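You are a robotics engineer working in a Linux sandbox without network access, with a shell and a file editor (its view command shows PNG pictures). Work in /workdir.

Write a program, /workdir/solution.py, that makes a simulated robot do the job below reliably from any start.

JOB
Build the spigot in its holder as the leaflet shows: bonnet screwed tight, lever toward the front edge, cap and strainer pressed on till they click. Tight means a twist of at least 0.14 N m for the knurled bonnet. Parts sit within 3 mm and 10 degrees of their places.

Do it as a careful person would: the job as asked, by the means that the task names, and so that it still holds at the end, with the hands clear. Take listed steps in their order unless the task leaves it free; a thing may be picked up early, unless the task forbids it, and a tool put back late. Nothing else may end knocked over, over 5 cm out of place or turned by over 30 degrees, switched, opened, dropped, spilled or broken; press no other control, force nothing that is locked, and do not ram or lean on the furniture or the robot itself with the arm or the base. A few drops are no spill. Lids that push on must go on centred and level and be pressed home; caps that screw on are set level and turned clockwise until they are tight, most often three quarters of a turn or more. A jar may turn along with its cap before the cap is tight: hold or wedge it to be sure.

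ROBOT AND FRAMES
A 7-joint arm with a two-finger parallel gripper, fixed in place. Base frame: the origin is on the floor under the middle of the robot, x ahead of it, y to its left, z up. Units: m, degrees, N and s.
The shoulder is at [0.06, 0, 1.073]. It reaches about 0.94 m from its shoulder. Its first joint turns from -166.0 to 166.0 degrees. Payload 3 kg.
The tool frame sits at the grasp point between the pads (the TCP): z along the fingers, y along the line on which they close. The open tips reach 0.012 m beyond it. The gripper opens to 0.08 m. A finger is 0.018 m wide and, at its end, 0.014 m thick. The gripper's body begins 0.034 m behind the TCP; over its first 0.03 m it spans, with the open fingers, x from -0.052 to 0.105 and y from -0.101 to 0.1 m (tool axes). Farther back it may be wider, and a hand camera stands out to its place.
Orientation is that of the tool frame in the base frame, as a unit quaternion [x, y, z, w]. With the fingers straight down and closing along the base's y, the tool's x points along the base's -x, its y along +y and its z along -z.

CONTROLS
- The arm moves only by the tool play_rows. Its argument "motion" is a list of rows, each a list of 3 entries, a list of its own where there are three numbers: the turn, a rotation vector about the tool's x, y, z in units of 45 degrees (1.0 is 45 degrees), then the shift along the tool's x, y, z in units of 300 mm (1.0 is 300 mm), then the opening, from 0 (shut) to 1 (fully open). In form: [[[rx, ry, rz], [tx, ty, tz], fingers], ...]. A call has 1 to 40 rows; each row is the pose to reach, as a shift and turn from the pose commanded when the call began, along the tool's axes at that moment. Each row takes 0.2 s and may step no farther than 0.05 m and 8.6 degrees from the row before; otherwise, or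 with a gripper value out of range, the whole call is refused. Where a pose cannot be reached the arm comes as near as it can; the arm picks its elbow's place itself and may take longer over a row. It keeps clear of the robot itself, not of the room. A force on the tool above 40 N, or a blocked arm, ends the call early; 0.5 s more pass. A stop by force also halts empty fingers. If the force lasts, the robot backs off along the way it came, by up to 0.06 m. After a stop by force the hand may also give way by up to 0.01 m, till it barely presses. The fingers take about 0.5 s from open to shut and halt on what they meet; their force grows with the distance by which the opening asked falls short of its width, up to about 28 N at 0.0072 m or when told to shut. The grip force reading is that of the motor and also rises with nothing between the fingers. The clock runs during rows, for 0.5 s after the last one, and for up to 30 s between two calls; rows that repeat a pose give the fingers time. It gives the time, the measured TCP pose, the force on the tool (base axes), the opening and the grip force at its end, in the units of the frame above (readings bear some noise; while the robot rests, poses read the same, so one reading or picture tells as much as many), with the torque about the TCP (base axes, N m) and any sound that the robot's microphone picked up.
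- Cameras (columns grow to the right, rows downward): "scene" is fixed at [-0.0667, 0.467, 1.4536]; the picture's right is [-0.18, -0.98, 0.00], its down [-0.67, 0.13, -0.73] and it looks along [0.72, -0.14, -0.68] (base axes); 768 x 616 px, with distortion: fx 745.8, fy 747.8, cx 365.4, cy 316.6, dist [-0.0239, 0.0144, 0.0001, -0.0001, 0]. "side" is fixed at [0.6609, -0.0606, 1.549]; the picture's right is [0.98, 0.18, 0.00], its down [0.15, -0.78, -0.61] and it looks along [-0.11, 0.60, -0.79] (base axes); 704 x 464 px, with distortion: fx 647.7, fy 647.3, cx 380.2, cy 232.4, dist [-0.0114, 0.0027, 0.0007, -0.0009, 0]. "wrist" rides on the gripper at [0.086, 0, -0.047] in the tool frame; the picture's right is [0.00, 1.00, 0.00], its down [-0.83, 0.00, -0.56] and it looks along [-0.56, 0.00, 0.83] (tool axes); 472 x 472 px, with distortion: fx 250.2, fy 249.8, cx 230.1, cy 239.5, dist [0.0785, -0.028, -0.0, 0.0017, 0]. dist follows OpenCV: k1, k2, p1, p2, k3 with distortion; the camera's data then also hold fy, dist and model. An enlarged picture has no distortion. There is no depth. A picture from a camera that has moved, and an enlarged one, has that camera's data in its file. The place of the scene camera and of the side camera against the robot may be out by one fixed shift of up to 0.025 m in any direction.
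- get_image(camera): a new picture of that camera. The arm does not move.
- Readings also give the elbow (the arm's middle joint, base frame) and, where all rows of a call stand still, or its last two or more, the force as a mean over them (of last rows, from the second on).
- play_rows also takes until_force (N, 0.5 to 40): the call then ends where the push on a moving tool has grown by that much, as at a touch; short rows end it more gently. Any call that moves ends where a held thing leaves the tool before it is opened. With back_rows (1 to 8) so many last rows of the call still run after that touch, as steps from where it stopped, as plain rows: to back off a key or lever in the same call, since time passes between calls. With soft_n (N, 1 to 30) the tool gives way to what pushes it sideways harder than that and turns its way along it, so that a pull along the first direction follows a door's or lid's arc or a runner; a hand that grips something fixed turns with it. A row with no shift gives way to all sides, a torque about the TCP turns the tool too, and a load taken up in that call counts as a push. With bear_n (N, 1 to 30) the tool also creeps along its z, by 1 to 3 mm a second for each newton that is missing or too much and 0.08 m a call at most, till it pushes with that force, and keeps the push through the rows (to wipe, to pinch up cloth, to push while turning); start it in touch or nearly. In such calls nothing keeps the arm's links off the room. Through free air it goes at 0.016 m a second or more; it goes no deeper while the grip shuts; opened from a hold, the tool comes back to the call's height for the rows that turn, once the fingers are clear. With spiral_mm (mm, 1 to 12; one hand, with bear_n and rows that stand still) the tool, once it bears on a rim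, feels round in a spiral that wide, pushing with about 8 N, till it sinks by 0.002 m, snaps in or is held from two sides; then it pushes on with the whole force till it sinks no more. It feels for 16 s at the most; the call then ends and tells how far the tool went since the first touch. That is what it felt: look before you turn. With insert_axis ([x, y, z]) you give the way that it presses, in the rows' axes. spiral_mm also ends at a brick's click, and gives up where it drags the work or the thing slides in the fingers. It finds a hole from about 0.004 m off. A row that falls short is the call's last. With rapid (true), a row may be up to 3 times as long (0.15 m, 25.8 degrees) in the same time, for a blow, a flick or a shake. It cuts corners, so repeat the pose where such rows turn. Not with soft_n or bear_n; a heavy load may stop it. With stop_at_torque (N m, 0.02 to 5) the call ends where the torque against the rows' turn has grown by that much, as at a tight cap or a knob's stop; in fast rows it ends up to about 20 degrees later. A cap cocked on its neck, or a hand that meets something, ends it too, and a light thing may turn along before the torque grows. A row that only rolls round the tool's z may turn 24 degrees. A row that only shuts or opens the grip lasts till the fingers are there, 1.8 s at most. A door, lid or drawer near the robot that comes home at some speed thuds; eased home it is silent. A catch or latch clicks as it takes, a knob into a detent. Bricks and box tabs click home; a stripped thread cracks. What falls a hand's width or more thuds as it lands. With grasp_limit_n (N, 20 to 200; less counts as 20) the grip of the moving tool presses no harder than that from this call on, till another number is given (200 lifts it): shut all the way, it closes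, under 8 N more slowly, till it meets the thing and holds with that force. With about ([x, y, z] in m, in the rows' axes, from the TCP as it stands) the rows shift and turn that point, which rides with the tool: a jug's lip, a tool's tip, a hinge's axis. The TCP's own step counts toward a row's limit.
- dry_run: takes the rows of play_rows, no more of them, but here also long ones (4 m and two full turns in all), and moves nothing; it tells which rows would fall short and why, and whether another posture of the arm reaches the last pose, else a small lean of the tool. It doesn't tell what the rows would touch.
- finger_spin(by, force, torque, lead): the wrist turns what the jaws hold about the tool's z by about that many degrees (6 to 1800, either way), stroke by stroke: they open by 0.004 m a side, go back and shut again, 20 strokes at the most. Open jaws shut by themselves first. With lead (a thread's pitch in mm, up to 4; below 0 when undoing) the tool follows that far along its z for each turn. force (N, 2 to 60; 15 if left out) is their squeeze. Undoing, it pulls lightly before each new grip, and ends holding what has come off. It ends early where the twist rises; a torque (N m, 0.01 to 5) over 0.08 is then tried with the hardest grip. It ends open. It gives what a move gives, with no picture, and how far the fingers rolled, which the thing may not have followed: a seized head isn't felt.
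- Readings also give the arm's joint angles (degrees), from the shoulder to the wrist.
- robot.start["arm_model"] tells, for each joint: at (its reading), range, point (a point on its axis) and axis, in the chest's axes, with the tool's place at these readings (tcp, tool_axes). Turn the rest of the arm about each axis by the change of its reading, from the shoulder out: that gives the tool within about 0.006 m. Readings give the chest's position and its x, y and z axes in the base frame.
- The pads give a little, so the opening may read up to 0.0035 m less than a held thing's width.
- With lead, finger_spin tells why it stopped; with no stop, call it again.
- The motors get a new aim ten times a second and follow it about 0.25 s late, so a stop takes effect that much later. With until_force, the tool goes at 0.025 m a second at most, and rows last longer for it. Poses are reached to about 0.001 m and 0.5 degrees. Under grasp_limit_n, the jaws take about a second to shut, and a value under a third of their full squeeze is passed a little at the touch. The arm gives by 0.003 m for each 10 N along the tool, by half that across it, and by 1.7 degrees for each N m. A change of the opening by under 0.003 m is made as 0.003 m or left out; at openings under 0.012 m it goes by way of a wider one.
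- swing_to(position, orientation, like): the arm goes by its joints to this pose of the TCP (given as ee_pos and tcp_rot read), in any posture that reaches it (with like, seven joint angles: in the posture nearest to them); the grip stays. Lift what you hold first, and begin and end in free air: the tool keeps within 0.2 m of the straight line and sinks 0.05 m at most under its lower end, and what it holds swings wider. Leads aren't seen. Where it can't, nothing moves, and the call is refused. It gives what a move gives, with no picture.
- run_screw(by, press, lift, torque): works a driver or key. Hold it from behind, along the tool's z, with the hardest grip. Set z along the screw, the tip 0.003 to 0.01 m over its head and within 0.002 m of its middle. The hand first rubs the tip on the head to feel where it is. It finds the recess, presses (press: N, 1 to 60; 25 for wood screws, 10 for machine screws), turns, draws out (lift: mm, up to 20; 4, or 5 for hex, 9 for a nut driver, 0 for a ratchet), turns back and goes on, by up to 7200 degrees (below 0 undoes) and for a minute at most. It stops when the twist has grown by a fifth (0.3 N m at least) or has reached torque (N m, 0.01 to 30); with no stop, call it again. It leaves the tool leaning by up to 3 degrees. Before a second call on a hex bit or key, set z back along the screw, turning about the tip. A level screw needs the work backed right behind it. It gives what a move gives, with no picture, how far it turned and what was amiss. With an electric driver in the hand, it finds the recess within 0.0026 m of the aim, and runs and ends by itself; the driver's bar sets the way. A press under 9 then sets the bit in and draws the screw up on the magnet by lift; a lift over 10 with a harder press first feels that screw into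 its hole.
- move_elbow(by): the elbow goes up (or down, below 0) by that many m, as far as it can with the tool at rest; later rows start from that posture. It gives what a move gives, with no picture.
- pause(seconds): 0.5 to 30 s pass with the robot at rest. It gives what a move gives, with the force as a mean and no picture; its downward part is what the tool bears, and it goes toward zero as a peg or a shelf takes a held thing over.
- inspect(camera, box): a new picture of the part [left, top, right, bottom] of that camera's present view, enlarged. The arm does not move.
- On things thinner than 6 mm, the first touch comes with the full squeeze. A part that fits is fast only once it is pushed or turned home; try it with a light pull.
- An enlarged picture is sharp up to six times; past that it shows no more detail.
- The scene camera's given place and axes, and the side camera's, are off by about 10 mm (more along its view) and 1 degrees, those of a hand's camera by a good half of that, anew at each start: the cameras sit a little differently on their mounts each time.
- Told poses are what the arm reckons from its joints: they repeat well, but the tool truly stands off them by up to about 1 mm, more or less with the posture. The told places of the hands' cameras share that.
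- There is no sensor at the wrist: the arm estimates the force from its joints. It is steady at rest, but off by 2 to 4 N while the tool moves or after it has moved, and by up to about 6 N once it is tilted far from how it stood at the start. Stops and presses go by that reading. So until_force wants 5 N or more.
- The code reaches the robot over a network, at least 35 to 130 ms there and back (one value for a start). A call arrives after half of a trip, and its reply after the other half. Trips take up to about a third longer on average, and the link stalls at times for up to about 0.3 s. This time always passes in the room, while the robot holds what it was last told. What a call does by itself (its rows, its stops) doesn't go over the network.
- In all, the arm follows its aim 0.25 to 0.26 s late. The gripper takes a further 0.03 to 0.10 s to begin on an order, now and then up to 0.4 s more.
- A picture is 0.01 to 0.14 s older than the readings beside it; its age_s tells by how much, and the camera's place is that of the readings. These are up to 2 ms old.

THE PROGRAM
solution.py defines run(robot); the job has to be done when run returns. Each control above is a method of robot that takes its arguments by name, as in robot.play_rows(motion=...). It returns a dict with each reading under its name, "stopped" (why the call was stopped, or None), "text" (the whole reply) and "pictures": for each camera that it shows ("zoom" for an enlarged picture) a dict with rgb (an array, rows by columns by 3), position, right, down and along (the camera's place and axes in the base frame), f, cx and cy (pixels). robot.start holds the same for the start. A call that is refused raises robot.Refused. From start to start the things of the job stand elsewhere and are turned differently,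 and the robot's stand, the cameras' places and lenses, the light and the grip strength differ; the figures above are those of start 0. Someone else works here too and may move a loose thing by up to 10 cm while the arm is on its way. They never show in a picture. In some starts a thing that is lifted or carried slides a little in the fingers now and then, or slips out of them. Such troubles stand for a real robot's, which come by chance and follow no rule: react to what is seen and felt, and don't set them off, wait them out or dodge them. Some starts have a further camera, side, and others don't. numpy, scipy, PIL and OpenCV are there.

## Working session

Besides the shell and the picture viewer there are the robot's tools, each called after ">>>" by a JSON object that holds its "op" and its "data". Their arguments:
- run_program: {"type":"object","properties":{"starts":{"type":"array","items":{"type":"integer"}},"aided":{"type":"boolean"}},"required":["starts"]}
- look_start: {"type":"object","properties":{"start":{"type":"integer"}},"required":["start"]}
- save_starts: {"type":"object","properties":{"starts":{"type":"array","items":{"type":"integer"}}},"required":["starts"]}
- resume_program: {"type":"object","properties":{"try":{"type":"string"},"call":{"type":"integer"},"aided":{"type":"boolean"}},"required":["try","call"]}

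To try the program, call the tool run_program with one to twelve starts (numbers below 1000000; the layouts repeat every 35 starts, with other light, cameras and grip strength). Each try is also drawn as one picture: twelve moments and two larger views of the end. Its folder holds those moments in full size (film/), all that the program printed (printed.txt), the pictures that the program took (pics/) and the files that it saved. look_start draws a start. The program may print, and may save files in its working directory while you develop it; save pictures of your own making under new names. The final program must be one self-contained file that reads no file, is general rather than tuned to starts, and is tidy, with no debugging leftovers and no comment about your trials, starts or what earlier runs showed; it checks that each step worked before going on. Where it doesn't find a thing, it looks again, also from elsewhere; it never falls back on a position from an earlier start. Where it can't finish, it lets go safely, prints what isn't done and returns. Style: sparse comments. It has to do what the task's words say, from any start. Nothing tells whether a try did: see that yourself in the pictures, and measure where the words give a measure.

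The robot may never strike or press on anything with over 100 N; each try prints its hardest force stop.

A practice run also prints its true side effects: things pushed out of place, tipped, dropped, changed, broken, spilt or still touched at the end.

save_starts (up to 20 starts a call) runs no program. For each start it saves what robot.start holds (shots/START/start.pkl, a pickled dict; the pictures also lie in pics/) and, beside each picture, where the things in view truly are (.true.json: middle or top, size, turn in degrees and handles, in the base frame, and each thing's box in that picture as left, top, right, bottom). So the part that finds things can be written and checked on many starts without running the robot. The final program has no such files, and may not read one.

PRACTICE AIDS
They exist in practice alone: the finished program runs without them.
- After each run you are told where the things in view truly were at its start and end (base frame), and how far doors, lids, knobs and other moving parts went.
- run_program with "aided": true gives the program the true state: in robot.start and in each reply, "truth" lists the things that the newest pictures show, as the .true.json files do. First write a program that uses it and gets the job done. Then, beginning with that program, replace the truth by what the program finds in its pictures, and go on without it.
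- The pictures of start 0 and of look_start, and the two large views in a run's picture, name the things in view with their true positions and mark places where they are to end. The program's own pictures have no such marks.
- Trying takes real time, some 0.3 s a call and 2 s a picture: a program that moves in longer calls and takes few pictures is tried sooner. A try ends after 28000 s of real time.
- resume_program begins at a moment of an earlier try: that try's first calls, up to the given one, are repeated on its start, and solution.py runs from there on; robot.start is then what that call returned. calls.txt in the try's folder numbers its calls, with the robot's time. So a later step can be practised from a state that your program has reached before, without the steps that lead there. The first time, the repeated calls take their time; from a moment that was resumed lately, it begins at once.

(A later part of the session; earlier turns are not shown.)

```bash
cd /workdir && cat src/d_vision.py src/e_arm.py
```

```text
# ---------------------------------------------------------------- pictures

def told_pose(picture):
    axes = np.transpose([picture["right"], picture["down"], picture["along"]])
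    return frame(Rotation.from_matrix(axes).as_matrix(), 1000 * np.array(picture["position"]))


class View:
    """An undistorted picture with its camera pose and its oriented edge points."""

    def __init__(self, picture, pose):
        self.rgb = np.ascontiguousarray(picture["rgb"])
        self.f, self.centre = picture["f"], np.array([picture["cx"], picture["cy"]])
        self.size = np.array(self.rgb.shape[1::-1])
        self.pose = pose
        self.screens = []
        self.maps = None
        self._find_edges()

    @property
    def eye(self):
        return self.pose[:3, 3]

    def _find_edges(self):
        image = cv2.GaussianBlur(np.sqrt(self.rgb.astype(np.float32) + 12), (0, 0), 1.1)
        gx, gy = (cv2.Scharr(image, -1, a, 1 - a) / 32 for a in (1, 0))
        xx, yy, xy = (gx * gx).sum(2), (gy * gy).sum(2), (gx * gy).sum(2)
        strength = np.sqrt((xx + yy + np.hypot(xx - yy, 2 * xy)) / 2)
        v, u = np.nonzero(strength[3:-3, 3:-3] > max(0.11, 2.8 * np.median(strength)))
        u, v = u + 3, v + 3
        angle = np.arctan2(2 * xy[v, u], xx[v, u] - yy[v, u]) / 2
        at, normal = np.c_[u, v].astype(float), np.c_[np.cos(angle), np.sin(angle)]
        mid = strength[v, u]
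        lo, hi, far_lo, far_hi = (sample(strength, at + k * normal) for k in (-1, 1, -3, 3))
        peak = (mid > lo) & (mid >= hi) & (np.minimum(far_lo, far_hi) < 0.6 * mid)
        offset = (lo - hi)[peak] / (2 * (lo + hi - 2 * mid)[peak])
        self.edge_normal = normal[peak]
        self.edge_at = at[peak] + offset[:, None] * self.edge_normal
        self.edge_strength = mid[peak]
        self.tree = cKDTree(self.edge_at)

    def project(self, points):
        p = (points - self.eye) @ self.pose[:3, :3]
        return self.centre + self.f * p[..., :2] / np.maximum(p[..., 2:], 1)

    def normals(self, points, tangents):
        """Picture places of edge points, and the edges' normals there."""
        at = self.project(points)
        d = unit(self.project(points + 0.1 * tangents) - at)
        return at, np.stack([d[..., 1], -d[..., 0]], -1)

    def inside(self, at, border=4):
        return ((at > border) & (at < self.size - 1 - border)).all(-1)

    def scale(self, point):
        """Pixels to a millimetre at a point."""
        return self.f / max((point - self.eye) @ self.pose[:3, 2], 1)

    def on_level(self, at, z):
        ray = np.concatenate([(at - self.centre) / self.f, np.ones(at.shape[:-1] + (1,))], -1) @ self.pose[:3, :3].T
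        return self.eye + ray * (z - self.eye[2]) / np.minimum(ray[..., 2:], -1e-3)

    def edge_distance(self, at, normal):
        """Pixels to the nearest edge of like direction, to the nearest pixel."""
        if self.maps is None:
            angle = np.degrees(np.arctan2(self.edge_normal[:, 1], self.edge_normal[:, 0]))
            u, v = np.rint(self.edge_at).astype(int).T
            self.maps = np.zeros((12, *self.rgb.shape[:2]), np.float32)
            for k in range(12):
                mask, like = np.ones(self.rgb.shape[:2], np.uint8), abs(wrap(angle - 15 * k, 180)) < 16
                mask[v[like], u[like]] = 0
                self.maps[k] = cv2.distanceTransform(mask, cv2.DIST_L2, 3)
        k = np.rint(np.degrees(np.arctan2(normal[..., 1], normal[..., 0])) / 15).astype(int) % 12
        p = np.clip(np.rint(at).astype(int), 0, self.size - 1)
        return self.maps[k, p[..., 1], p[..., 0]]

    def nearest(self, at, normal, reach):
        """For each model point the signed pixel gap to the nearest like edge, nan where there is none."""
        gap = np.full(len(at), np.nan)
        if len(self.edge_at) and len(at):
            d, i = self.tree.query(at, k=int(np.clip(5 * reach, 8, 40)), distance_upper_bound=reach + 0.7)
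            i = np.minimum(i, len(self.edge_at) - 1)
            n = self.edge_normal[i]
            like = np.einsum("ijk,ik->ij", n, normal)
            d = np.where(abs(like) > 0.94, d, np.inf)
            best, rows = d.argmin(1), np.arange(len(at))
            found = np.isfinite(d[rows, best])
            across = np.sum((self.edge_at[i[rows, best]] - at) * n[rows, best], 1)
            gap[found] = across[found] / like[rows, best][found]
        return gap


def sample(image, at):
    u, v = np.clip(at, 0, np.array(image.shape[1::-1]) - 1.001).T
    i, j = v.astype(int), u.astype(int)
    a, b = v - i, u - j
    return (image[i, j] * (1 - b) + image[i, j + 1] * b) * (1 - a) + (image[i + 1, j] * (1 - b) + image[i + 1, j + 1] * b) * a


def visible(shape, T, view):
    """The edge points and tangents of a shape, in its own frame, that a view would show."""
    points, tangents = shape.edges(apply(inv(T), view.eye))
    placed = apply(T, points)
    keep = view.inside(view.project(placed))
    keep &= abs(np.sum(unit(placed - view.eye) * (tangents @ T[:3, :3].T), 1)) < 0.97
    keep[keep] = ~hidden(placed[keep], view.eye, [(shape, T, -0.08)] + view.screens)
    return points[keep], tangents[keep]


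def gaps(view, T, points, tangents, reach):
    at, normal = view.normals(apply(T, points), tangents @ T[:3, :3].T)
    return normal, view.nearest(at, normal, reach)


def pull(view, T, points, tangents, about, reach):
    """The normal equations by which a view's edges shift a pose and turn it about a point."""
    pixels = max(reach * view.scale(about), 1.2)
    normal, gap = gaps(view, T, points, tangents, pixels)
    ok = np.isfinite(gap)
    placed, n = apply(T, points[ok]), normal[ok]
    p = (placed - view.eye) @ view.pose[:3, :3]
    g = np.c_[n, -np.sum(n * p[:, :2], 1) / p[:, 2]] * (view.f / p[:, 2:]) @ view.pose[:3, :3].T
    J = np.c_[g, np.radians(np.cross(placed - about, g))]
    w = 0.5 / (1 + (2.5 * gap[ok] / pixels) ** 2) ** 2 / max(1, pixels / 2) ** 2
    return (J.T * w) @ J, (J.T * w) @ gap[ok]


def refine(shape, T, views, slack, reaches=(1.5, 0.8, 0.4, 0.25), prior=None, axes=np.eye(3)):
    """Fits a pose to the edges. slack: how far it may be from prior along axes (mm) and about them (degrees).

    Returns the pose and the share of its edges that the views show."""
    prior = T if prior is None else prior
    free = np.kron(np.eye(2), axes) * np.array(slack, float)
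    scaled = np.linalg.pinv(free)
    for reach in reaches:
        seen = [(view, *visible(shape, T, view)) for view in views]
        for _ in range(3):
            about = apply(T, shape.middle)
            A, b = np.eye(6), -scaled @ np.r_[about - apply(prior, shape.middle), rotvec(T @ inv(prior))]
            for view, points, tangents in seen:
                stiffness, force = pull(view, T, points, tangents, about, reach)
                A, b = A + free.T @ stiffness @ free, b + free.T @ force
            T = nudge(T, free @ np.linalg.solve(A, b), about)
    return T, support(shape, T, views, seen)


def support(shape, T, views, seen=None):
    hits, count = 0.0, 8
    for view, points, tangents in seen or [(view, *visible(shape, T, view)) for view in views]:
        pixels = max(0.2 * view.scale(apply(T, shape.middle)), 1.2)
        gap = gaps(view, T, points, tangents, pixels)[1]
        hits += np.nansum(np.clip(1.3 - abs(gap) / pixels, 0, 1))
        count += len(points)
    return hits / count


def sweep(shape, T, views, offsets, blur):
    """Coarse scores of the pose T shifted by each of offsets; blur is the gap (mm) that still counts."""
    score, count = np.zeros(len(offsets)), np.full(len(offsets), 6.0)
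    for view in views:
        points, tangents = visible(shape, T, view)
        stride = max(1, len(points) // 90)
        placed = apply(T, points[::stride])
        normal = view.normals(placed, tangents[::stride] @ T[:3, :3].T)[1]
        at = view.project(placed + offsets[:, None])
        inside = view.inside(at)
        pixels = max(blur * view.scale(apply(T, shape.middle)), 1.5)
        score += (np.clip(1 - view.edge_distance(at, normal) / pixels, 0, 1) * inside).sum(1)
        count += len(placed)
    return score / count


def search(shape, guesses, views, extent, step, slack, keep=4):
    """The best fit within extent (mm along x, y, z) of any of the guesses: (pose, support)."""
    offsets, found = grid(extent, step), []
    for T in guesses:
        score = sweep(shape, T, views, offsets, 1.3 * step)
        for _ in range(2):
            k = score.argmax()
            found.append((score[k], shift(*offsets[k]) @ T))
            score[norm(offsets - offsets[k], axis=1) < 1.8 * step] = -1
    found.sort(key=lambda item: -item[0])
    reaches = [r for r in (3.2, 1.6, 0.8) if r < 1.7 * step] + [0.4, 0.25]
    return max((refine(shape, T, views, slack, reaches) for _, T in found[:keep]), key=lambda fit: fit[1])



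# ---------------------------------------------------------------- the arm

DOWN = turn(Y, 180)
MOUNT = frame(np.transpose([Y, (-0.8267, 0, -0.5627), (-0.5627, 0, 0.8267)]), (85.7, 0, -46.6))


def lean_of(T):
    """The turn about a level axis that takes a tool from upright to T."""
    return unit(np.cross(-Z, T[:3, 2])) * between(-Z, T[:3, 2])


class Joints:
    """The arm's geometry: which posture reaches a pose, and where its links are then."""

    def __init__(self, start):
        model = start["arm_model"]
        chest = frame(np.transpose(start["chest axes"]), 1000 * np.array(start["chest position"]))
        self.zero, self.range = np.array(model["at"]), np.array(model["range"])
        self.points = apply(chest, 1000 * np.array(model["point"]))
        self.axes = unit(np.array(model["axis"]) @ chest[:3, :3].T)
        self.tool = chest @ frame(np.transpose(model["tool_axes"]), 1000 * np.array(model["tcp"]))
        self.shoulder = self.points[0]

    def bearing(self, T):
        return heading(T[:3, 3] - 200 * T[:3, 2] - self.shoulder)

    def roll(self, T):
        """About what the last joint reads at a pose."""
        yaw = heading(-(turn(-lean_of(T)) @ T)[:3, 0])
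        middle = self.range[6].mean()
        return wrap(self.bearing(T) - yaw - middle) + middle

    def forward(self, angles):
        R, t = np.tile(np.eye(3), (len(angles), 1, 1)), np.zeros((len(angles), 3))
        points, axes = [], []
        for k in range(7):
            points.append(R @ self.points[k] + t)
            axes.append(R @ self.axes[k])
            step = Rotation.from_rotvec(axes[k] * (angles[:, [k]] - self.zero[k]), degrees=True).as_matrix()
            R, t = step @ R, np.einsum("nij,nj->ni", step, t - points[k]) + points[k]
        return R @ self.tool[:3, :3], R @ self.tool[:3, 3] + t, np.stack(points, 1), np.stack(axes, 1)

    def solve(self, poses):
        """For each pose: the room (degrees) left to the joints' limits, below 0 if out of reach, and the joints' places."""
        poses = np.array(poses)
        angles = np.array([(self.bearing(T), 45, 0, 85, 0, 55, self.roll(T)) for T in poses])
        limits = self.range.copy()
        limits[3, 0] = 32  # the elbow is straight here
        mobility = np.array([1, 1, 0.15, 1, 0.6, 1, 1])
        for k in range(24):
            R, p, points, axes = self.forward(angles)
            twist = Rotation.from_matrix(poses[:, :3, :3] @ R.transpose(0, 2, 1)).as_rotvec()
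            error = np.c_[(poses[:, :3, 3] - p) / 300, twist]
            J = np.concatenate([np.cross(axes, p[:, None] - points) / 300, axes], 2) * mobility[:, None]
            damped = J.transpose(0, 2, 1) @ J + (0.02 if k < 6 else 0.001) * np.eye(6)
            step = np.degrees(J @ np.linalg.solve(damped, error[..., None]))[..., 0] * mobility
            step /= np.maximum(1, abs(step).max(1, keepdims=True) / 20)
            angles = np.clip(angles + step, *limits.T)
        room = np.minimum(angles - limits[:, 0], limits[:, 1] - angles).min(1)
        return np.where(abs(error).max(1) < 0.002, room, -1), points

    def path(self, A, B, step=20.0):
        """Poses from A to B: straight, and rolling the way that the last joint can go."""
        yaw = wrap(self.bearing(B) - self.bearing(A)) - self.roll(B) + self.roll(A)
        first, last = lean_of(A), lean_of(B)
        way = B[:3, 3] - A[:3, 3]
        n = int(max(norm(way) / step, (abs(yaw) + norm(last - first)) / 8)) + 1
        upright = turn(-first) @ A
        return [frame((turn(first + k * (last - first)) @ turn(Z, k * yaw) @ upright)[:3, :3], A[:3, 3] + k * way)
                for k in np.arange(1, n + 1) / n]


class Arm:
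    """Moves the tool and takes pictures. Poses are in the frame that the wrist camera's told place gives."""

    def __init__(self, robot):
        self.robot, self.joints = robot, Joints(robot.start)
        self.bias, self.eye_error, self.clicked = np.zeros(3), np.eye(4), False
        self.read(robot.start)
        self.aim, self.asked = self.tool, 80.0

    def read(self, reply):
        self.reply = reply
        self.tool = frame(Rotation.from_quat(reply["tcp_rot"]).as_matrix(), 1000 * np.array(reply["ee_pos"]) + self.bias)
        self.force, self.opening = np.array(reply["wrist_force"]), 1000 * reply["opening"]
        self.clicked |= any(word in str(reply.get("heard")) for word in ("snap", "click"))
        return reply

    def rows(self, poses):
        steps = [inv(self.aim) @ T for T in poses]
        return [[(rotvec(D) / 45).tolist(), (D[:3, 3] / 300).tolist(), float(self.asked / 80)] for D in steps]

    def play(self, poses, loaded=False, **options):
        """One call. Returns why it stopped, or None. loaded: something may keep the tool from its aim."""
        reply = self.read(self.robot.play_rows(motion=self.rows(poses), **options))
        off = np.r_[poses[-1][:3, 3] - self.tool[:3, 3], rotvec(poses[-1] @ inv(self.tool))]
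        slack = np.repeat([40, 10] if loaded else [0.6, 0.3], 3) * (not reply["stopped"])
        self.aim = nudge(self.tool, np.clip(off, -slack, slack), self.tool[:3, 3])
        if reply["stopped"]: note("   stopped:", reply["stopped"], self.force)
        return reply["stopped"]

    def follow(self, poses, **options):
        for k in range(0, len(poses), 20):
            stopped = self.play(poses[k:k + 20] + poses[-1:] * (k + 20 >= len(poses)), **options)
            if stopped:
                return stopped

    def move(self, goal, step=20.0, **options):
        return self.follow(self.joints.path(self.aim, goal, step), **options)

    def settle(self, goal):
        """Goes to a pose close by as exactly as the arm can."""
        for _ in range(3):
            stopped = self.move(goal, 8)
            if stopped or abs(self.aim - goal)[:3, 3].max() < 0.1 and abs(rotvec(goal @ inv(self.aim))).max() < 0.1:
                return stopped

    def ease(self):
        """Takes back the push that the tool exerts."""
        if norm(self.aim[:3, 3] - self.tool[:3, 3]) > 0.8:
            self.move(self.tool)

    def push(self, end, way, force, beyond, until_click):
        """Pushes along way in small steps, till the force is reached or the tool is so far beyond the pose end."""
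        # The arm yields less along the line from its shoulder, so a straight push is aimed a little aside.
        line = unit(self.tool[:3, 3] - self.joints.shoulder)
        give = way - 0.7 * line * (line @ way)
        aside, idle, lag = give / (give @ way) - way, self.force, 0.0
        for _ in range(40):
            gone = (self.tool - end)[:3, 3] @ way
            if gone > beyond or lag > 30 or (idle - self.force) @ way > force or until_click and self.clicked:
                break
            if self.play([shift(*(gone + lag + 2.5) * way + lag * aside) @ end] * 2, loaded=True):
                break
            lag = (self.aim - self.tool)[:3, 3] @ way
            note("   push %.1f lag %.1f" % (gone, lag), self.force - idle, (self.tool - end)[:3, 3], self.clicked)

    def grip(self, opening):
        self.asked = np.clip(opening, 0, 80)
        self.play([self.aim] * 2)

    def spin(self, angle, torque, pitch):
        """Turns what stands between the fingers. True if the torque was reached."""
        reply = self.read(self.robot.finger_spin(by=angle, force=20, torque=torque, lead=pitch))
        self.aim, self.asked = self.tool, min(self.opening, 80)
        note("   spin", reply["stopped"], reply.get("fingers rolled"), reply.get("strokes"), self.tool, reply["text"][-160:].replace("\n", "; "))
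        return "torque" in reply["text"]

    def camera(self, tool):
        return tool @ MOUNT @ self.eye_error

    def picture(self, camera, box):
        picture = self.robot.inspect(camera=camera, box=[int(round(v)) for v in box])["pictures"]["zoom"]
        if camera != "wrist":
            return View(picture, told_pose(picture))
        tool = told_pose(picture) @ inv(MOUNT)
        change = tool[:3, 3] - self.tool[:3, 3]
        self.bias, self.tool, self.aim = self.bias + change, tool, shift(*change) @ self.aim
        view = View(picture, self.camera(tool))
        view.tool = tool
        return view

    def look(self, point, size, camera="wrist"):
        """An enlarged picture of about size mm round a point."""
        lens = self.robot.start["pictures"][camera]
        p = apply(inv(self.camera(self.tool) if camera == "wrist" else told_pose(lens)), point)
        ray, depth = p[:2] / max(p[2], 1), max(p[2], 1)
        square = min(ray @ ray, 1.5)
        at = (lens["cx"], lens["cy"]) + lens["f"] * ray * (1 + lens["dist"][0] * square + lens["dist"][1] * square ** 2)
        limit = np.array(lens["rgb"].shape[1::-1]) - 1
        half = limit / 2 * np.clip(lens["f"] * size / depth / limit.min(), 0.17, 1)
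        at = np.clip(at, half, limit - half)
        return self.picture(camera, np.r_[at - half, at + half])
```

```bash
cd /workdir && cat src/f_find.py src/g_room.py src/h_plan.py
```

```text
# ---------------------------------------------------------------- finding things

RING = np.array([turn(Z, a)[:3, 0] for a in range(0, 360, 20)])


def tints(view):
    """Redness against blue and against green for each pixel, as logs of ratios, and the log of brightness."""
    r, g, b = np.log(cv2.GaussianBlur(view.rgb.astype(np.float32), (0, 0), 1.0) + 6).transpose(2, 0, 1)
    return r - b, r - g, (r + g + b) / 3


def shares(view, mask, points):
    """For each row of points, the share that falls on a mask."""
    at = view.project(points)
    u, v = np.clip(np.rint(at).astype(int), 0, view.size - 1).transpose(2, 0, 1)
    return (mask[v, u] & view.inside(at)).mean(1)


def peaks(places, score, least, apart, count):
    """The places with the highest scores, keeping apart."""
    score, found = score.copy(), []
    while len(found) < count and score.max(initial=0) > least:
        found.append(places[score.argmax()])
        score[norm(places - found[-1], axis=1) < apart] = 0
    return found


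def covered(view, things, margin):
    """Which pixels show one of things, a list of (shape, pose), or lie within margin of it."""
    mask = np.zeros(view.rgb.shape[:2], np.uint8)
    for shape, T in things:
        for corners in shape.hulls:
            at = np.clip(view.project(apply(T, corners)), -3e4, 3e4)
            cv2.fillConvexPoly(mask, cv2.convexHull(at.astype(np.int32)), 1)
    return cv2.dilate(mask, np.ones((2 * margin + 1,) * 2, np.uint8)) > 0


def holder_spots(view, shoulder):
    """Places in reach where something of the holder's colour and size stands on the bench, the likeliest first."""
    places = np.r_[shoulder[:2], TABLE] + grid((900, 900, 0), 8)
    places = places[(norm(places - shoulder, axis=1) < 950) & view.inside(view.project(places))]
    warmth, redness, light = tints(view)
    brown = (warmth > 0.25) & (redness > 0.17) & (light < np.percentile(light, 90) - 0.45)
    score = shares(view, brown, places[:, None] + np.vstack([22 * RING + 8 * Z, 22 * RING + 45 * Z, 36 * RING + 8 * Z]))
    score *= shares(view, warmth < 0.05, places[:, None] + np.vstack([95 * RING, 125 * RING]))
    return peaks(places, score, 0.15, 70, 3)


def arrow_first(view, holder):
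    """The holder's pose, or its half turn: the one that has the blue arrow where the picture shows it."""
    weights = np.array([(2, 1, 1), (1, 2, 1), (1, 1, 2), (4 / 3,) * 3]) / 4
    warmth = tints(view)[0]
    return min((holder, holder @ turn(Z, 180)), key=lambda T: sample(warmth, view.project(apply(T, weights @ ARROW))).mean())


def mean_tints(view, points):
    at = view.project(points)
    at = at[view.inside(at)]
    return np.array([np.median(sample(tint, at) if len(at) else tint) for tint in tints(view)])


def bench_tints(view, holder):
    return mean_tints(view, apply(holder, grid((250, 150, 0), 10)))


def against_bench(view, holder):
    """The tints of a view less those of the bench round the holder."""
    return np.array(tints(view)) - bench_tints(view, holder)[:, None, None]


def find_leaflet(view, holder):
    """Where the bench's colour gives way to the leaflet's behind the holder: (pose, score)."""
    warmth = against_bench(view, holder)[0]
    poses = np.array([holder @ shift(y=y) @ turn(Z, a) for y in range(100, 340, 4) for a in range(-30, 31, 2)])
    face, front = (np.array([(x, y, z) for x in range(-140, 141, 20) for y, z in row])
                   for row in ([(4, 5), (9, 12)], [(-6, 0), (-16, 0)]))
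    face, front = (points @ poses[:, :3, :3].transpose(0, 2, 1) + poses[:, None, :3, 3] for points in (face, front))
    score = shares(view, warmth > 0.22, face) * shares(view, warmth < 0.22, front)
    return poses[score.argmax()], score.max()


def find_bottles(view, holder):
    """Places where a light, round cap stands over a dark shoulder, as seen from above."""
    warmth, _, light = against_bench(view, holder)
    centre = view.on_level(view.centre, holder[2, 3])
    offsets = grid((220, 220, 0), 2)
    places = (centre + offsets)[:, None]
    score = sweep(SHAPES["bottle"], shift(*centre), [view], offsets, 3.5)
    score *= shares(view, light > 0, places + np.vstack([4 * RING[::3], 10 * RING[::2]]) + 145 * Z)
    score *= shares(view, (warmth > 0.3) & (light < -0.15), places + 18 * RING + 80 * Z)
    return peaks(places[:, 0], score, 0.3, 50, 6)


def part_spots(view, holder, known, least):
    """Places on the bench with edges that none of the known things explains, the likeliest first."""
    u, v = np.rint(view.edge_at).astype(int).T
    edges = np.zeros(view.rgb.shape[:2], np.float32)
    edges[v, u] = np.minimum(view.edge_strength, 0.5)
    explained = covered(view, known, 3)
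    places = apply(holder, grid((380, 280, 0), 5) + 14 * Z)
    places = places[view.inside(view.project(places))]
    density = sample(cv2.GaussianBlur(edges * ~explained, (0, 0), 7), view.project(places))
    bench = shares(view, (abs(against_bench(view, holder)[0]) < 0.25) | explained, places[:, None] + np.vstack([45 * RING, 70 * RING]))
    return peaks(places, np.minimum(density, 0.03 + density / 5) * bench ** 2, least, 28, 30)


def calibrate(sightings, pads, holder):
    """The wrist camera's error on its mount and the holder's pose that suit all that the camera saw.

    sightings of the holder and pads, those of the open fingers, are lists of (view, pose)."""
    terms = []
    for name, seen in ("holder", sightings), ("pads", pads):
        shape = SHAPES[name]
        for view, T in seen:
            stiffness = pull(view, T, *visible(shape, T, view), apply(T, shape.middle), 0.25)[0]
            weight = np.linalg.cholesky(inv(inv(stiffness + 1e-3 * np.eye(6)) + 0.005 * np.eye(6))).T
            terms.append((shape.middle, view.tool, inv(view.pose) @ T, weight, name == "pads"))

    def poses(v):
        return shift(*v[:3]) @ turn(v[3:6]), shift(v[6], v[7], TABLE + v[8]) @ turn(v[9:]) @ turn(Z, heading(holder[:3, 0]))

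    def residuals(v):
        error, H = poses(v)
        out = [v[:3] / 6, v[3:6] / 0.6, v[8:11] / (0.7, 0.1, 0.1)]
        for middle, tool, relative, weight, own in terms:
            T, expected = tool @ MOUNT @ error @ relative, tool if own else H
            out.append(weight @ np.r_[apply(T, middle) - apply(expected, middle), rotvec(T @ inv(expected))])
        return np.concatenate(out)

    fit = least_squares(residuals, np.r_[np.zeros(6), holder[:2, 3], np.zeros(4)], loss="soft_l1", f_scale=2)
    return *poses(fit.x), fit.fun[9:].std()


# ---------------------------------------------------------------- keeping clear

HAND = hand_shape().skin(10)
FINGERS = finger_shape(20).skin(3.5)


def shape_of(name):
    return SHAPES[name.split()[0]]


@cache
def skin_of(name):
    return SHAPES[name].skin(4)


class Room:
    """What stands where, and how near the robot comes to it."""

    def __init__(self, joints):
        self.joints, self.level, self.poses = joints, TABLE, {}

    def clearance(self, points, radius=0.0, ignore=()):
        """The least gap between balls round points and the room, up to 30 mm."""
        least = 30 if "bench" in ignore else min(30, points[:, 2].min() - radius - self.level)
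        for name, T in self.poses.items():
            shape = shape_of(name)
            near = norm(points - apply(T, shape.middle), axis=1) < shape.radius + radius + max(least, 0)
            if name not in ignore and near.any():
                least = min(least, shape.distance(apply(inv(T), points[near])).min() - radius)
        return least

    def gap(self, poses, opening, load=None, ignore=(), enough=0.5):
        """The least gap between the room and the robot with its load, which is points in the tool's frame.

        With an opening of None the fingers don't count. Once the gap is below enough, it isn't worked out further."""
        poses, least = np.array(poses), 30
        fingers = None if opening is None else FINGERS + np.sign(FINGERS) * Y * (opening - 20) / 2
        for points, radius in (HAND, 3), (fingers, 0), (load, 0):
            if points is not None:
                placed = points @ poses[:, :3, :3].transpose(0, 2, 1) + poses[:, None, :3, 3]
                least = min(least, self.clearance(placed.reshape(-1, 3), radius, ignore))
            if least < enough:
                return least
        slack, joints = self.joints.solve(poses)
        elbow, wrist, flange = joints[:, 3], joints[:, 4], poses[:, :3, 3] - 207 * poses[:, :3, 2]
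        links = np.vstack([wrist + k * (elbow - wrist) for k in (0, 0.15, 0.3, 0.45, 0.6)] + [(wrist + flange) / 2])
        return min(least, self.clearance(links, 68, ignore)) if slack.min() > 3 else -np.inf

    def route(self, A, B, opening, load=None):
        """The lowest way from A to B that goes up, across and down with room to spare, or None."""
        need = max(min(self.gap([A, B], opening, load, enough=-3), 8) - 1.5, -3)
        for height in min(A[2, 3], B[2, 3]) + np.array([0, 15, 30, 50, 70, 90, 120, 160, 210, 280]):
            up, over = (shift(z=max(height - T[2, 3], 0)) @ T for T in (A, B))
            across = [up] + self.joints.path(up, over, 15)
            upright = self.joints.path(A, up, 15) + self.joints.path(over, B, 15)
            if self.gap(across, opening, load, enough=12) > 12 and self.gap(upright, opening, load, enough=need) > need:
                legs = [self.joints.path(a, b, 30) for a, b in ((A, up), (up, over), (over, B)) if not np.allclose(a, b)]
                return [T for leg in legs for T in leg + leg[-1:]][:-1] or [B]
        return None


# ---------------------------------------------------------------- grasps

class Grip(NamedTuple):
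    """A place where a part can be pinched: how wide it is there, where along its y, and from which sides."""
    width: float
    y: float = 0.0
    turns: tuple = tuple(range(0, 360, 15))


class Part(NamedTuple):
    """Where a part goes and how it is held. It goes in along its own -z."""
    base: str               # what it goes into or onto
    seat: np.ndarray        # its pose in the base's frame
    period: int             # the turn about its z that leaves it alike; 0 for any
    mouth: float            # it meets the base this far from its seat,
    caught: float           # can't fall off from here on
    drop: float             # and is let go here
    grips: list
    floor: float = -99.0    # the fingers keep above this height on it
    pads: float = -99.0     # and their middle above this one
    force: float = 8.0      # the push with which it is put in


class Press(NamedTuple):
    """How the fingertips push a part home."""
    top: float              # the height on it that they bear on
    opening: float
    force: float
    aside: float = 0.0      # the tool's offset from its axis
    leaves: float = 0.0     # how far from its seat the fingers meet the base


class Hold(NamedTuple):
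    lying: np.ndarray       # the part's pose, or one that looks alike
    grasp: np.ndarray       # the tool's pose in that frame
    width: float
    across: bool = True     # the whole part is between the fingers, not only its wall


PARTS = dict(
    body=Part("holder", shift(z=FLOOR), 360, 22, 5, 0, [Grip(34.1, 0, (0, 15, 30, 150, 165, 180, 195, 210, 330, 345))], 23.2),
    liner=Part("body", shift(z=4), 90, 32, 28.8, 17.5, [Grip(26.0)], 16, force=13),
    core=Part("liner", np.eye(4), 180, 32, 14, 0, [Grip(10.0)], 34.2),
    seal=Part("core", shift(z=32.4), 0, 36, 29, 22, [Grip(25.7)], -5),
    bonnet=Part("body", shift(z=27.5), 0, 43, 7.8, 6, [Grip(42.0)], 7.5),
    lever=Part("core", shift(z=44.6), 360, 22, 7, 0,
               [Grip(19.9, 0, (90, 270)), Grip(12, -23, (90, 270)), Grip(61.9, -21.1, (0, 180)), Grip(12, -40, (90, 270))], 1.6),
    cap=Part("core", shift(z=57.0), 0, 10, 4.5, 1.5, [Grip(17.0)], 2),
    gasket=Part("body", SHANK @ shift(z=30.1), 0, 35, 27, 20, [Grip(31.8)], pads=0),
    strainer=Part("body", SHANK @ shift(z=47), 0, 16, 9, 0, [Grip(23.0)], pads=13, force=13))
PRESSES = dict(
    liner=[Press(30, 13, 26, leaves=1.5), Press(30, 16, 26, aside=18)],
    seal=[Press(2.35, 13, 24)], cap=[Press(14.9, 0, 28)], gasket=[Press(3.05, 21, 10)], strainer=[Press(40, 0, 28)])
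CLICKING = "cap", "strainer"
ON_SHANK = "gasket", "strainer"

SIDE, OVER = turn(Y, 90), turn(X, 180)
RESTING = {name: [shift(z=-apply(T, SHAPES[name].corners)[:, 2].min()) @ T for T in ways] for name, ways in dict(
    body=[np.eye(4), turn(X, 90), turn(X, -90), OVER], liner=[np.eye(4), SIDE, OVER], core=[np.eye(4), SIDE],
    seal=[np.eye(4)], bonnet=[np.eye(4), SIDE, OVER], lever=[np.eye(4), SIDE, inv(SIDE)], cap=[np.eye(4), SIDE, OVER],
    gasket=[np.eye(4), SIDE], strainer=[SIDE, np.eye(4), OVER]).items()}
ON_REST = dict(seal=[shift(0, 56, 14.85)], gasket=[shift(z=21) @ SIDE],
               strainer=[shift(0, -56, 18.2) @ turn(Z, a) @ shift(x=-16) @ turn(Y, 93.4) for a in (0, 180)])

TILTS = [k * a for a in (10, 20, 28, 34, 40, 45, 52, 60, 70, 80, 90, 100, 110, 120, 135, 150, 165) for k in (1, -1)] + [0, 180]
OFF_CENTRE = [(0, 0), (0, -2), (0, -3.5), (0, -5), (4.5, 0), (-4.5, 0), (4.5, -2.5), (-4.5, -2.5)]
YAWS = [turn(Z, a) for a in range(0, 360, 20)]
PAD = 3.3       # the pads' middle lies this far beyond the TCP
PLAY = 8.0      # the fingers open this much wider than a part
HOVER = 5.0     # a part waits this far from the mouth of its base
BACK = shift(z=-45)


@cache
def touch(floor, azimuth, tilt, pads=-99.0):
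    """The tool's pose, in a part's frame, with the pads astride its z and the fingers' lowest corner at floor."""
    reach = 8.7 * abs(np.cos(np.radians(tilt))) + 9 * abs(np.sin(np.radians(tilt)))
    return turn(Z, azimuth) @ shift(z=max(floor + reach, pads)) @ DOWN @ turn(Y, tilt) @ shift(z=-PAD)


def poke(top, azimuth, tilt):
    """The tool's pose, in a part's frame, with the fingertips, or their leading corners, on its z at top."""
    return turn(Z, azimuth) @ shift(z=top) @ DOWN @ turn(Y, tilt) @ shift(x=9 * np.sign(tilt), z=-12)


def cheapest(costs, extra):
    """The index with the least costs[k] + extra(k), or None. extra is slow and never below 0."""
    best, least = None, np.inf
    for k in np.argsort(costs):
        if costs[k] >= least:
            break
        cost = costs[k] + extra(k)
        if cost < least:
            best, least = k, cost
    return best


def drops(part):
    """Where a part may be let go, each with a cost."""
    return [(part.drop + k * (part.caught - 1 - part.drop), 2 * k) for k in (0, 0.5, 1)]


class Planner:
    """Chooses how to hold a part, so that the hand has room both where it lies and where it goes."""

    def __init__(self, room):
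        self.room = room

    def costs(self, poses):
        """How awkward each tool pose is for the arm."""
        poses = np.reshape(poses, (-1, 4, 4))
        lean, cost = np.degrees(np.arccos(np.clip(-poses[:, 2, 2], -1, 1))), np.full(len(poses), np.inf)
        fair = np.flatnonzero((lean < 63) & (abs(poses[:, 2, 1]) < 0.72))
        if len(fair):
            slack = self.room.joints.solve(poses[fair])[0]
            roll = np.array([self.room.joints.roll(T) for T in poses[fair]])
            cost[fair] = (lean[fair] / 20) ** 1.5 + ((roll + 40) / 110) ** 2 + np.maximum(25 - slack, 0) / 7
            cost[fair[slack < 5]] = np.inf
        return cost

    def pick_cost(self, name, tool, width):
        """The cost of taking a part from the bench, or of leaving it there."""
        way = [tool @ shift(z=-d) for d in (0, 12, 25, 45)]
        if self.room.gap(way, width + PLAY) < 0.7 or self.room.gap([tool, shift(z=20) @ tool], width - 2, ignore=(name,)) < 0.7:
            return np.inf
        return max(8 - self.room.gap(way, width + PLAY, ignore=(name, "bench", "rest")), 0) / 2

    def place_cost(self, name, tool, width, axis):
        """The cost of bringing a part along axis toward its seat, where the tool has that pose, and where to let go."""
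        part = PARTS[name]
        for drop, cost in drops(part):
            way = [shift(*d * axis) @ tool for d in np.linspace(drop, part.mouth + HOVER, 5)]
            away = [way[0] @ shift(z=-d) for d in (0, 10, 25, 45)]
            if self.room.gap(way, width, ignore=(name,)) > 0.5 and self.room.gap(away, width + PLAY, ignore=(name,)) > 0.5:
                sightline = apply(way[0], np.linspace(1, 0.6, 6)[:, None] * MOUNT[:3, 3])
                tight = max(8 - self.room.gap(way, None, ignore=(name,)), 0) + max(14 - self.room.clearance(sightline, ignore=(name,)), 0)
                return cost + tight / 3, drop
        return np.inf, None

    def holds(self, name, lying, tool):
        """All the ways to hold a part that the arm can reach, and their costs from where the tool is."""
        part = PARTS[name]
        alike = [lying, lying @ OVER] if name in RINGS else [lying]
        ways = [(Hold(T, shift(y=grip.y) @ touch(part.floor, a, t, part.pads), grip.width), 1.5 * rank)
                for T in alike for rank, grip in enumerate(part.grips) for a in grip.turns for t in TILTS]
        if name == "gasket":
            ways = [(hold, 7) for hold, _ in ways]
            ways += [(Hold(T, turn(Z, a) @ F @ shift(x, 9) @ turn(X, 90), 6.1, False), 0)
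                     for T in alike for F in (np.eye(4), OVER) for a in range(0, 360, 15) for x in (-18.6, 18.6)]
        costs = self.costs([hold.lying @ hold.grasp for hold, _ in ways])
        for (hold, rank), cost in zip(ways, costs):
            if cost < np.inf:
                elsewhere = np.trace((hold.lying @ hold.grasp)[:3, :3].T @ tool[:3, :3]) < 2.93
                yield hold, cost + rank + 0.6 * elsewhere

    def choose(self, name, lying, tool, ends, end_cost):
        """The best hold on a part for taking it to any of the poses ends(hold) at end_cost(pose, tool, width), or None."""
        holds, options = list(self.holds(name, lying, tool)), {}
        pairs = [(k, T) for k, (hold, _) in enumerate(holds) for T in ends(hold)]
        if not pairs:
            return None
        keys = [((T @ holds[k][0].grasp).round(2) + 0.0).tobytes() for k, T in pairs]
        tools = {key: T @ holds[k][0].grasp for key, (k, T) in zip(keys, pairs)}
        places = dict(zip(tools, self.costs(list(tools.values()))))
        costs = np.array([holds[k][1] + places[key] for key, (k, _) in zip(keys, pairs)])

        def moved(i):
            hold, (x, z) = holds[pairs[i // len(OFF_CENTRE)][0]][0], OFF_CENTRE[i % len(OFF_CENTRE)]
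            return hold._replace(grasp=hold.grasp @ shift(x * hold.across, 0, z))

        def extra(i):
            (k, T), way, hold = pairs[i // len(OFF_CENTRE)], i % len(OFF_CENTRE), moved(i)
            if (k, way) not in options:
                options[k, way] = self.pick_cost(name, hold.lying @ hold.grasp, hold.width)
            key = keys[i // len(OFF_CENTRE)], way
            if options[k, way] < np.inf and key not in options:
                options[key] = end_cost(T, T @ hold.grasp, hold.width)
            return options[k, way] + options.get(key, 0)

        best = cheapest((costs[:, None] + abs(np.array(OFF_CENTRE)).sum(1) / 3).ravel(), extra)
        return None if best is None else moved(best)

    def plan(self, name, lying, seat, tool):
        """The hold by which a part goes straight to its seat, or None."""
        seats = [seat @ turn(Z, a) for a in range(0, 360, PARTS[name].period or 15)]
        return self.choose(name, lying, tool, lambda hold: seats, lambda T, end, width: self.place_cost(name, end, width, seat[:3, 2])[0])

    def deliver(self, name, seat, held, width):
        """For a part that is held so: the best of the poses alike to seat and where to let go, or None."""
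        seats = [seat @ turn(Z, a) for a in range(0, 360, PARTS[name].period or 5)]
        place = cache(lambda k: self.place_cost(name, seats[k] @ inv(held), width, seat[:3, 2]))
        best = cheapest(self.costs([T @ inv(held) for T in seats]), lambda k: place(k)[0])
        return None if best is None else (seats[best], place(best)[1])

    def free_spots(self, name):
        """Places on the bench with room all round."""
        room = self.room
        places = apply(room.poses["holder"], grid((160, 120, 0), 20) - 25 * Y)
        others = [shape_of(other).distance(apply(inv(T), places + 5 * Z)) for other, T in room.poses.items() if other != name]
        reach = norm((places - room.joints.shoulder)[:, :2], axis=1)
        score = np.minimum(np.min(others, 0), 80) - np.maximum(abs(reach - 560) - 90, 0) / 3
        score[norm(places - room.poses["holder"][:3, 3], axis=1) < 110] -= 40
        return peaks(places, score + 100, 0, 60, 2)

    def rests(self, name, grasp, spots):
        """The poses in which a part that is held so can be left on one of the spots."""
        ways = [RESTING[name][0]] + [RESTING[name][0] @ OVER] * (name in RINGS)
        if name not in ("body", "lever", "seal"):
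            ways.append(max((RESTING[name][1] @ turn(Z, a) for a in range(0, 360, 15)), key=lambda P: -(P @ grasp)[2, 2] - abs((P @ grasp)[2, 1])))
        ways = [turn(Z, -heading((T @ grasp)[:3, 1])) @ T for T in ways if (T @ grasp)[2, 2] < -0.45]
        return [shift(*spot) @ R @ T for spot in spots for R in YAWS for T in ways]

    def rest_cost(self, name, T, tool, width):
        way = [tool @ shift(z=-d) for d in (0, 12, 25, 45)] + [shift(z=25) @ tool]
        if self.room.gap(way, width + PLAY, ignore=(name,)) < 0.5:
            return np.inf
        return max(15 - self.room.gap(way, width + PLAY, ignore=(name, "bench")), 0) / 2 + 8 * (abs(abs(T[2, 2]) - abs(RESTING[name][0][2, 2])) > 0.5)

    def plan_aside(self, name, lying, tool):
        """The hold by which a part is moved to a free spot, or None."""
        spots = self.free_spots(name)
        return self.choose(name, lying, tool, lambda hold: self.rests(name, hold.grasp, spots), partial(self.rest_cost, name))

    def leave(self, name, held, width):
        """Where a part that is held so can be set down and from what height it has to fall there, or None."""
        rests = self.rests(name, inv(held), self.free_spots(name))
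        for height in (0, 5, 10, 16):
            tools = [shift(z=height) @ T @ inv(held) for T in rests]
            best = cheapest(self.costs(tools), lambda k: self.rest_cost(name, rests[k], tools[k], width))
            if best is not None:
                return rests[best], height
        return None

    def plan_shift(self, name, lying, goal, tool):
        """The hold by which a part on the holder is eased to a pose close by, or None."""
        def cost(T, end, width):
            return 0 if self.room.gap([end, end @ shift(z=-20), end @ BACK], width + PLAY, ignore=(name,)) > 0.7 else np.inf

        return self.choose(name, lying, tool, lambda hold: [goal], cost)

    def pressing(self, name, press, seat, short):
        """The tool's pose when it has pushed a part, now short of its seat, as far as that press goes, or None."""
        tools = [seat @ poke(press.top + press.leaves, a, t) @ shift(y=press.aside) for a in range(0, 360, 15) for t in TILTS if abs(t) <= 90]
        ignore = (name, PARTS[name].base) if press.aside else (name,)

        def extra(k):
            way = [shift(*d * seat[:3, 2]) @ tools[k] for d in np.linspace(1.5, short + 4, 3)]
            gap = self.room.gap(way + [way[-1] @ BACK, way[-1] @ shift(z=-20)], press.opening, ignore=ignore)
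            return np.inf if gap < 0.5 else max(1.5 - gap, 0) * 2 + max(10 - self.room.gap(way, None, ignore=ignore), 0) / 2

        best = cheapest(self.costs(tools), extra)
        return None if best is None else tools[best]


def hemmed_in(room, tool):
    """The parts that would be out of the hand's way to their seats by the time that their turn comes."""
    future = Room(room.joints)
    future.level, future.poses = room.level, dict(room.poses)
    for name, part in PARTS.items():
        seat = future.poses[part.base] @ part.seat
        if name in future.poses and Planner(future).plan(name, future.poses[name], seat, tool) is None:
            yield name
        future.poses[name] = seat
```

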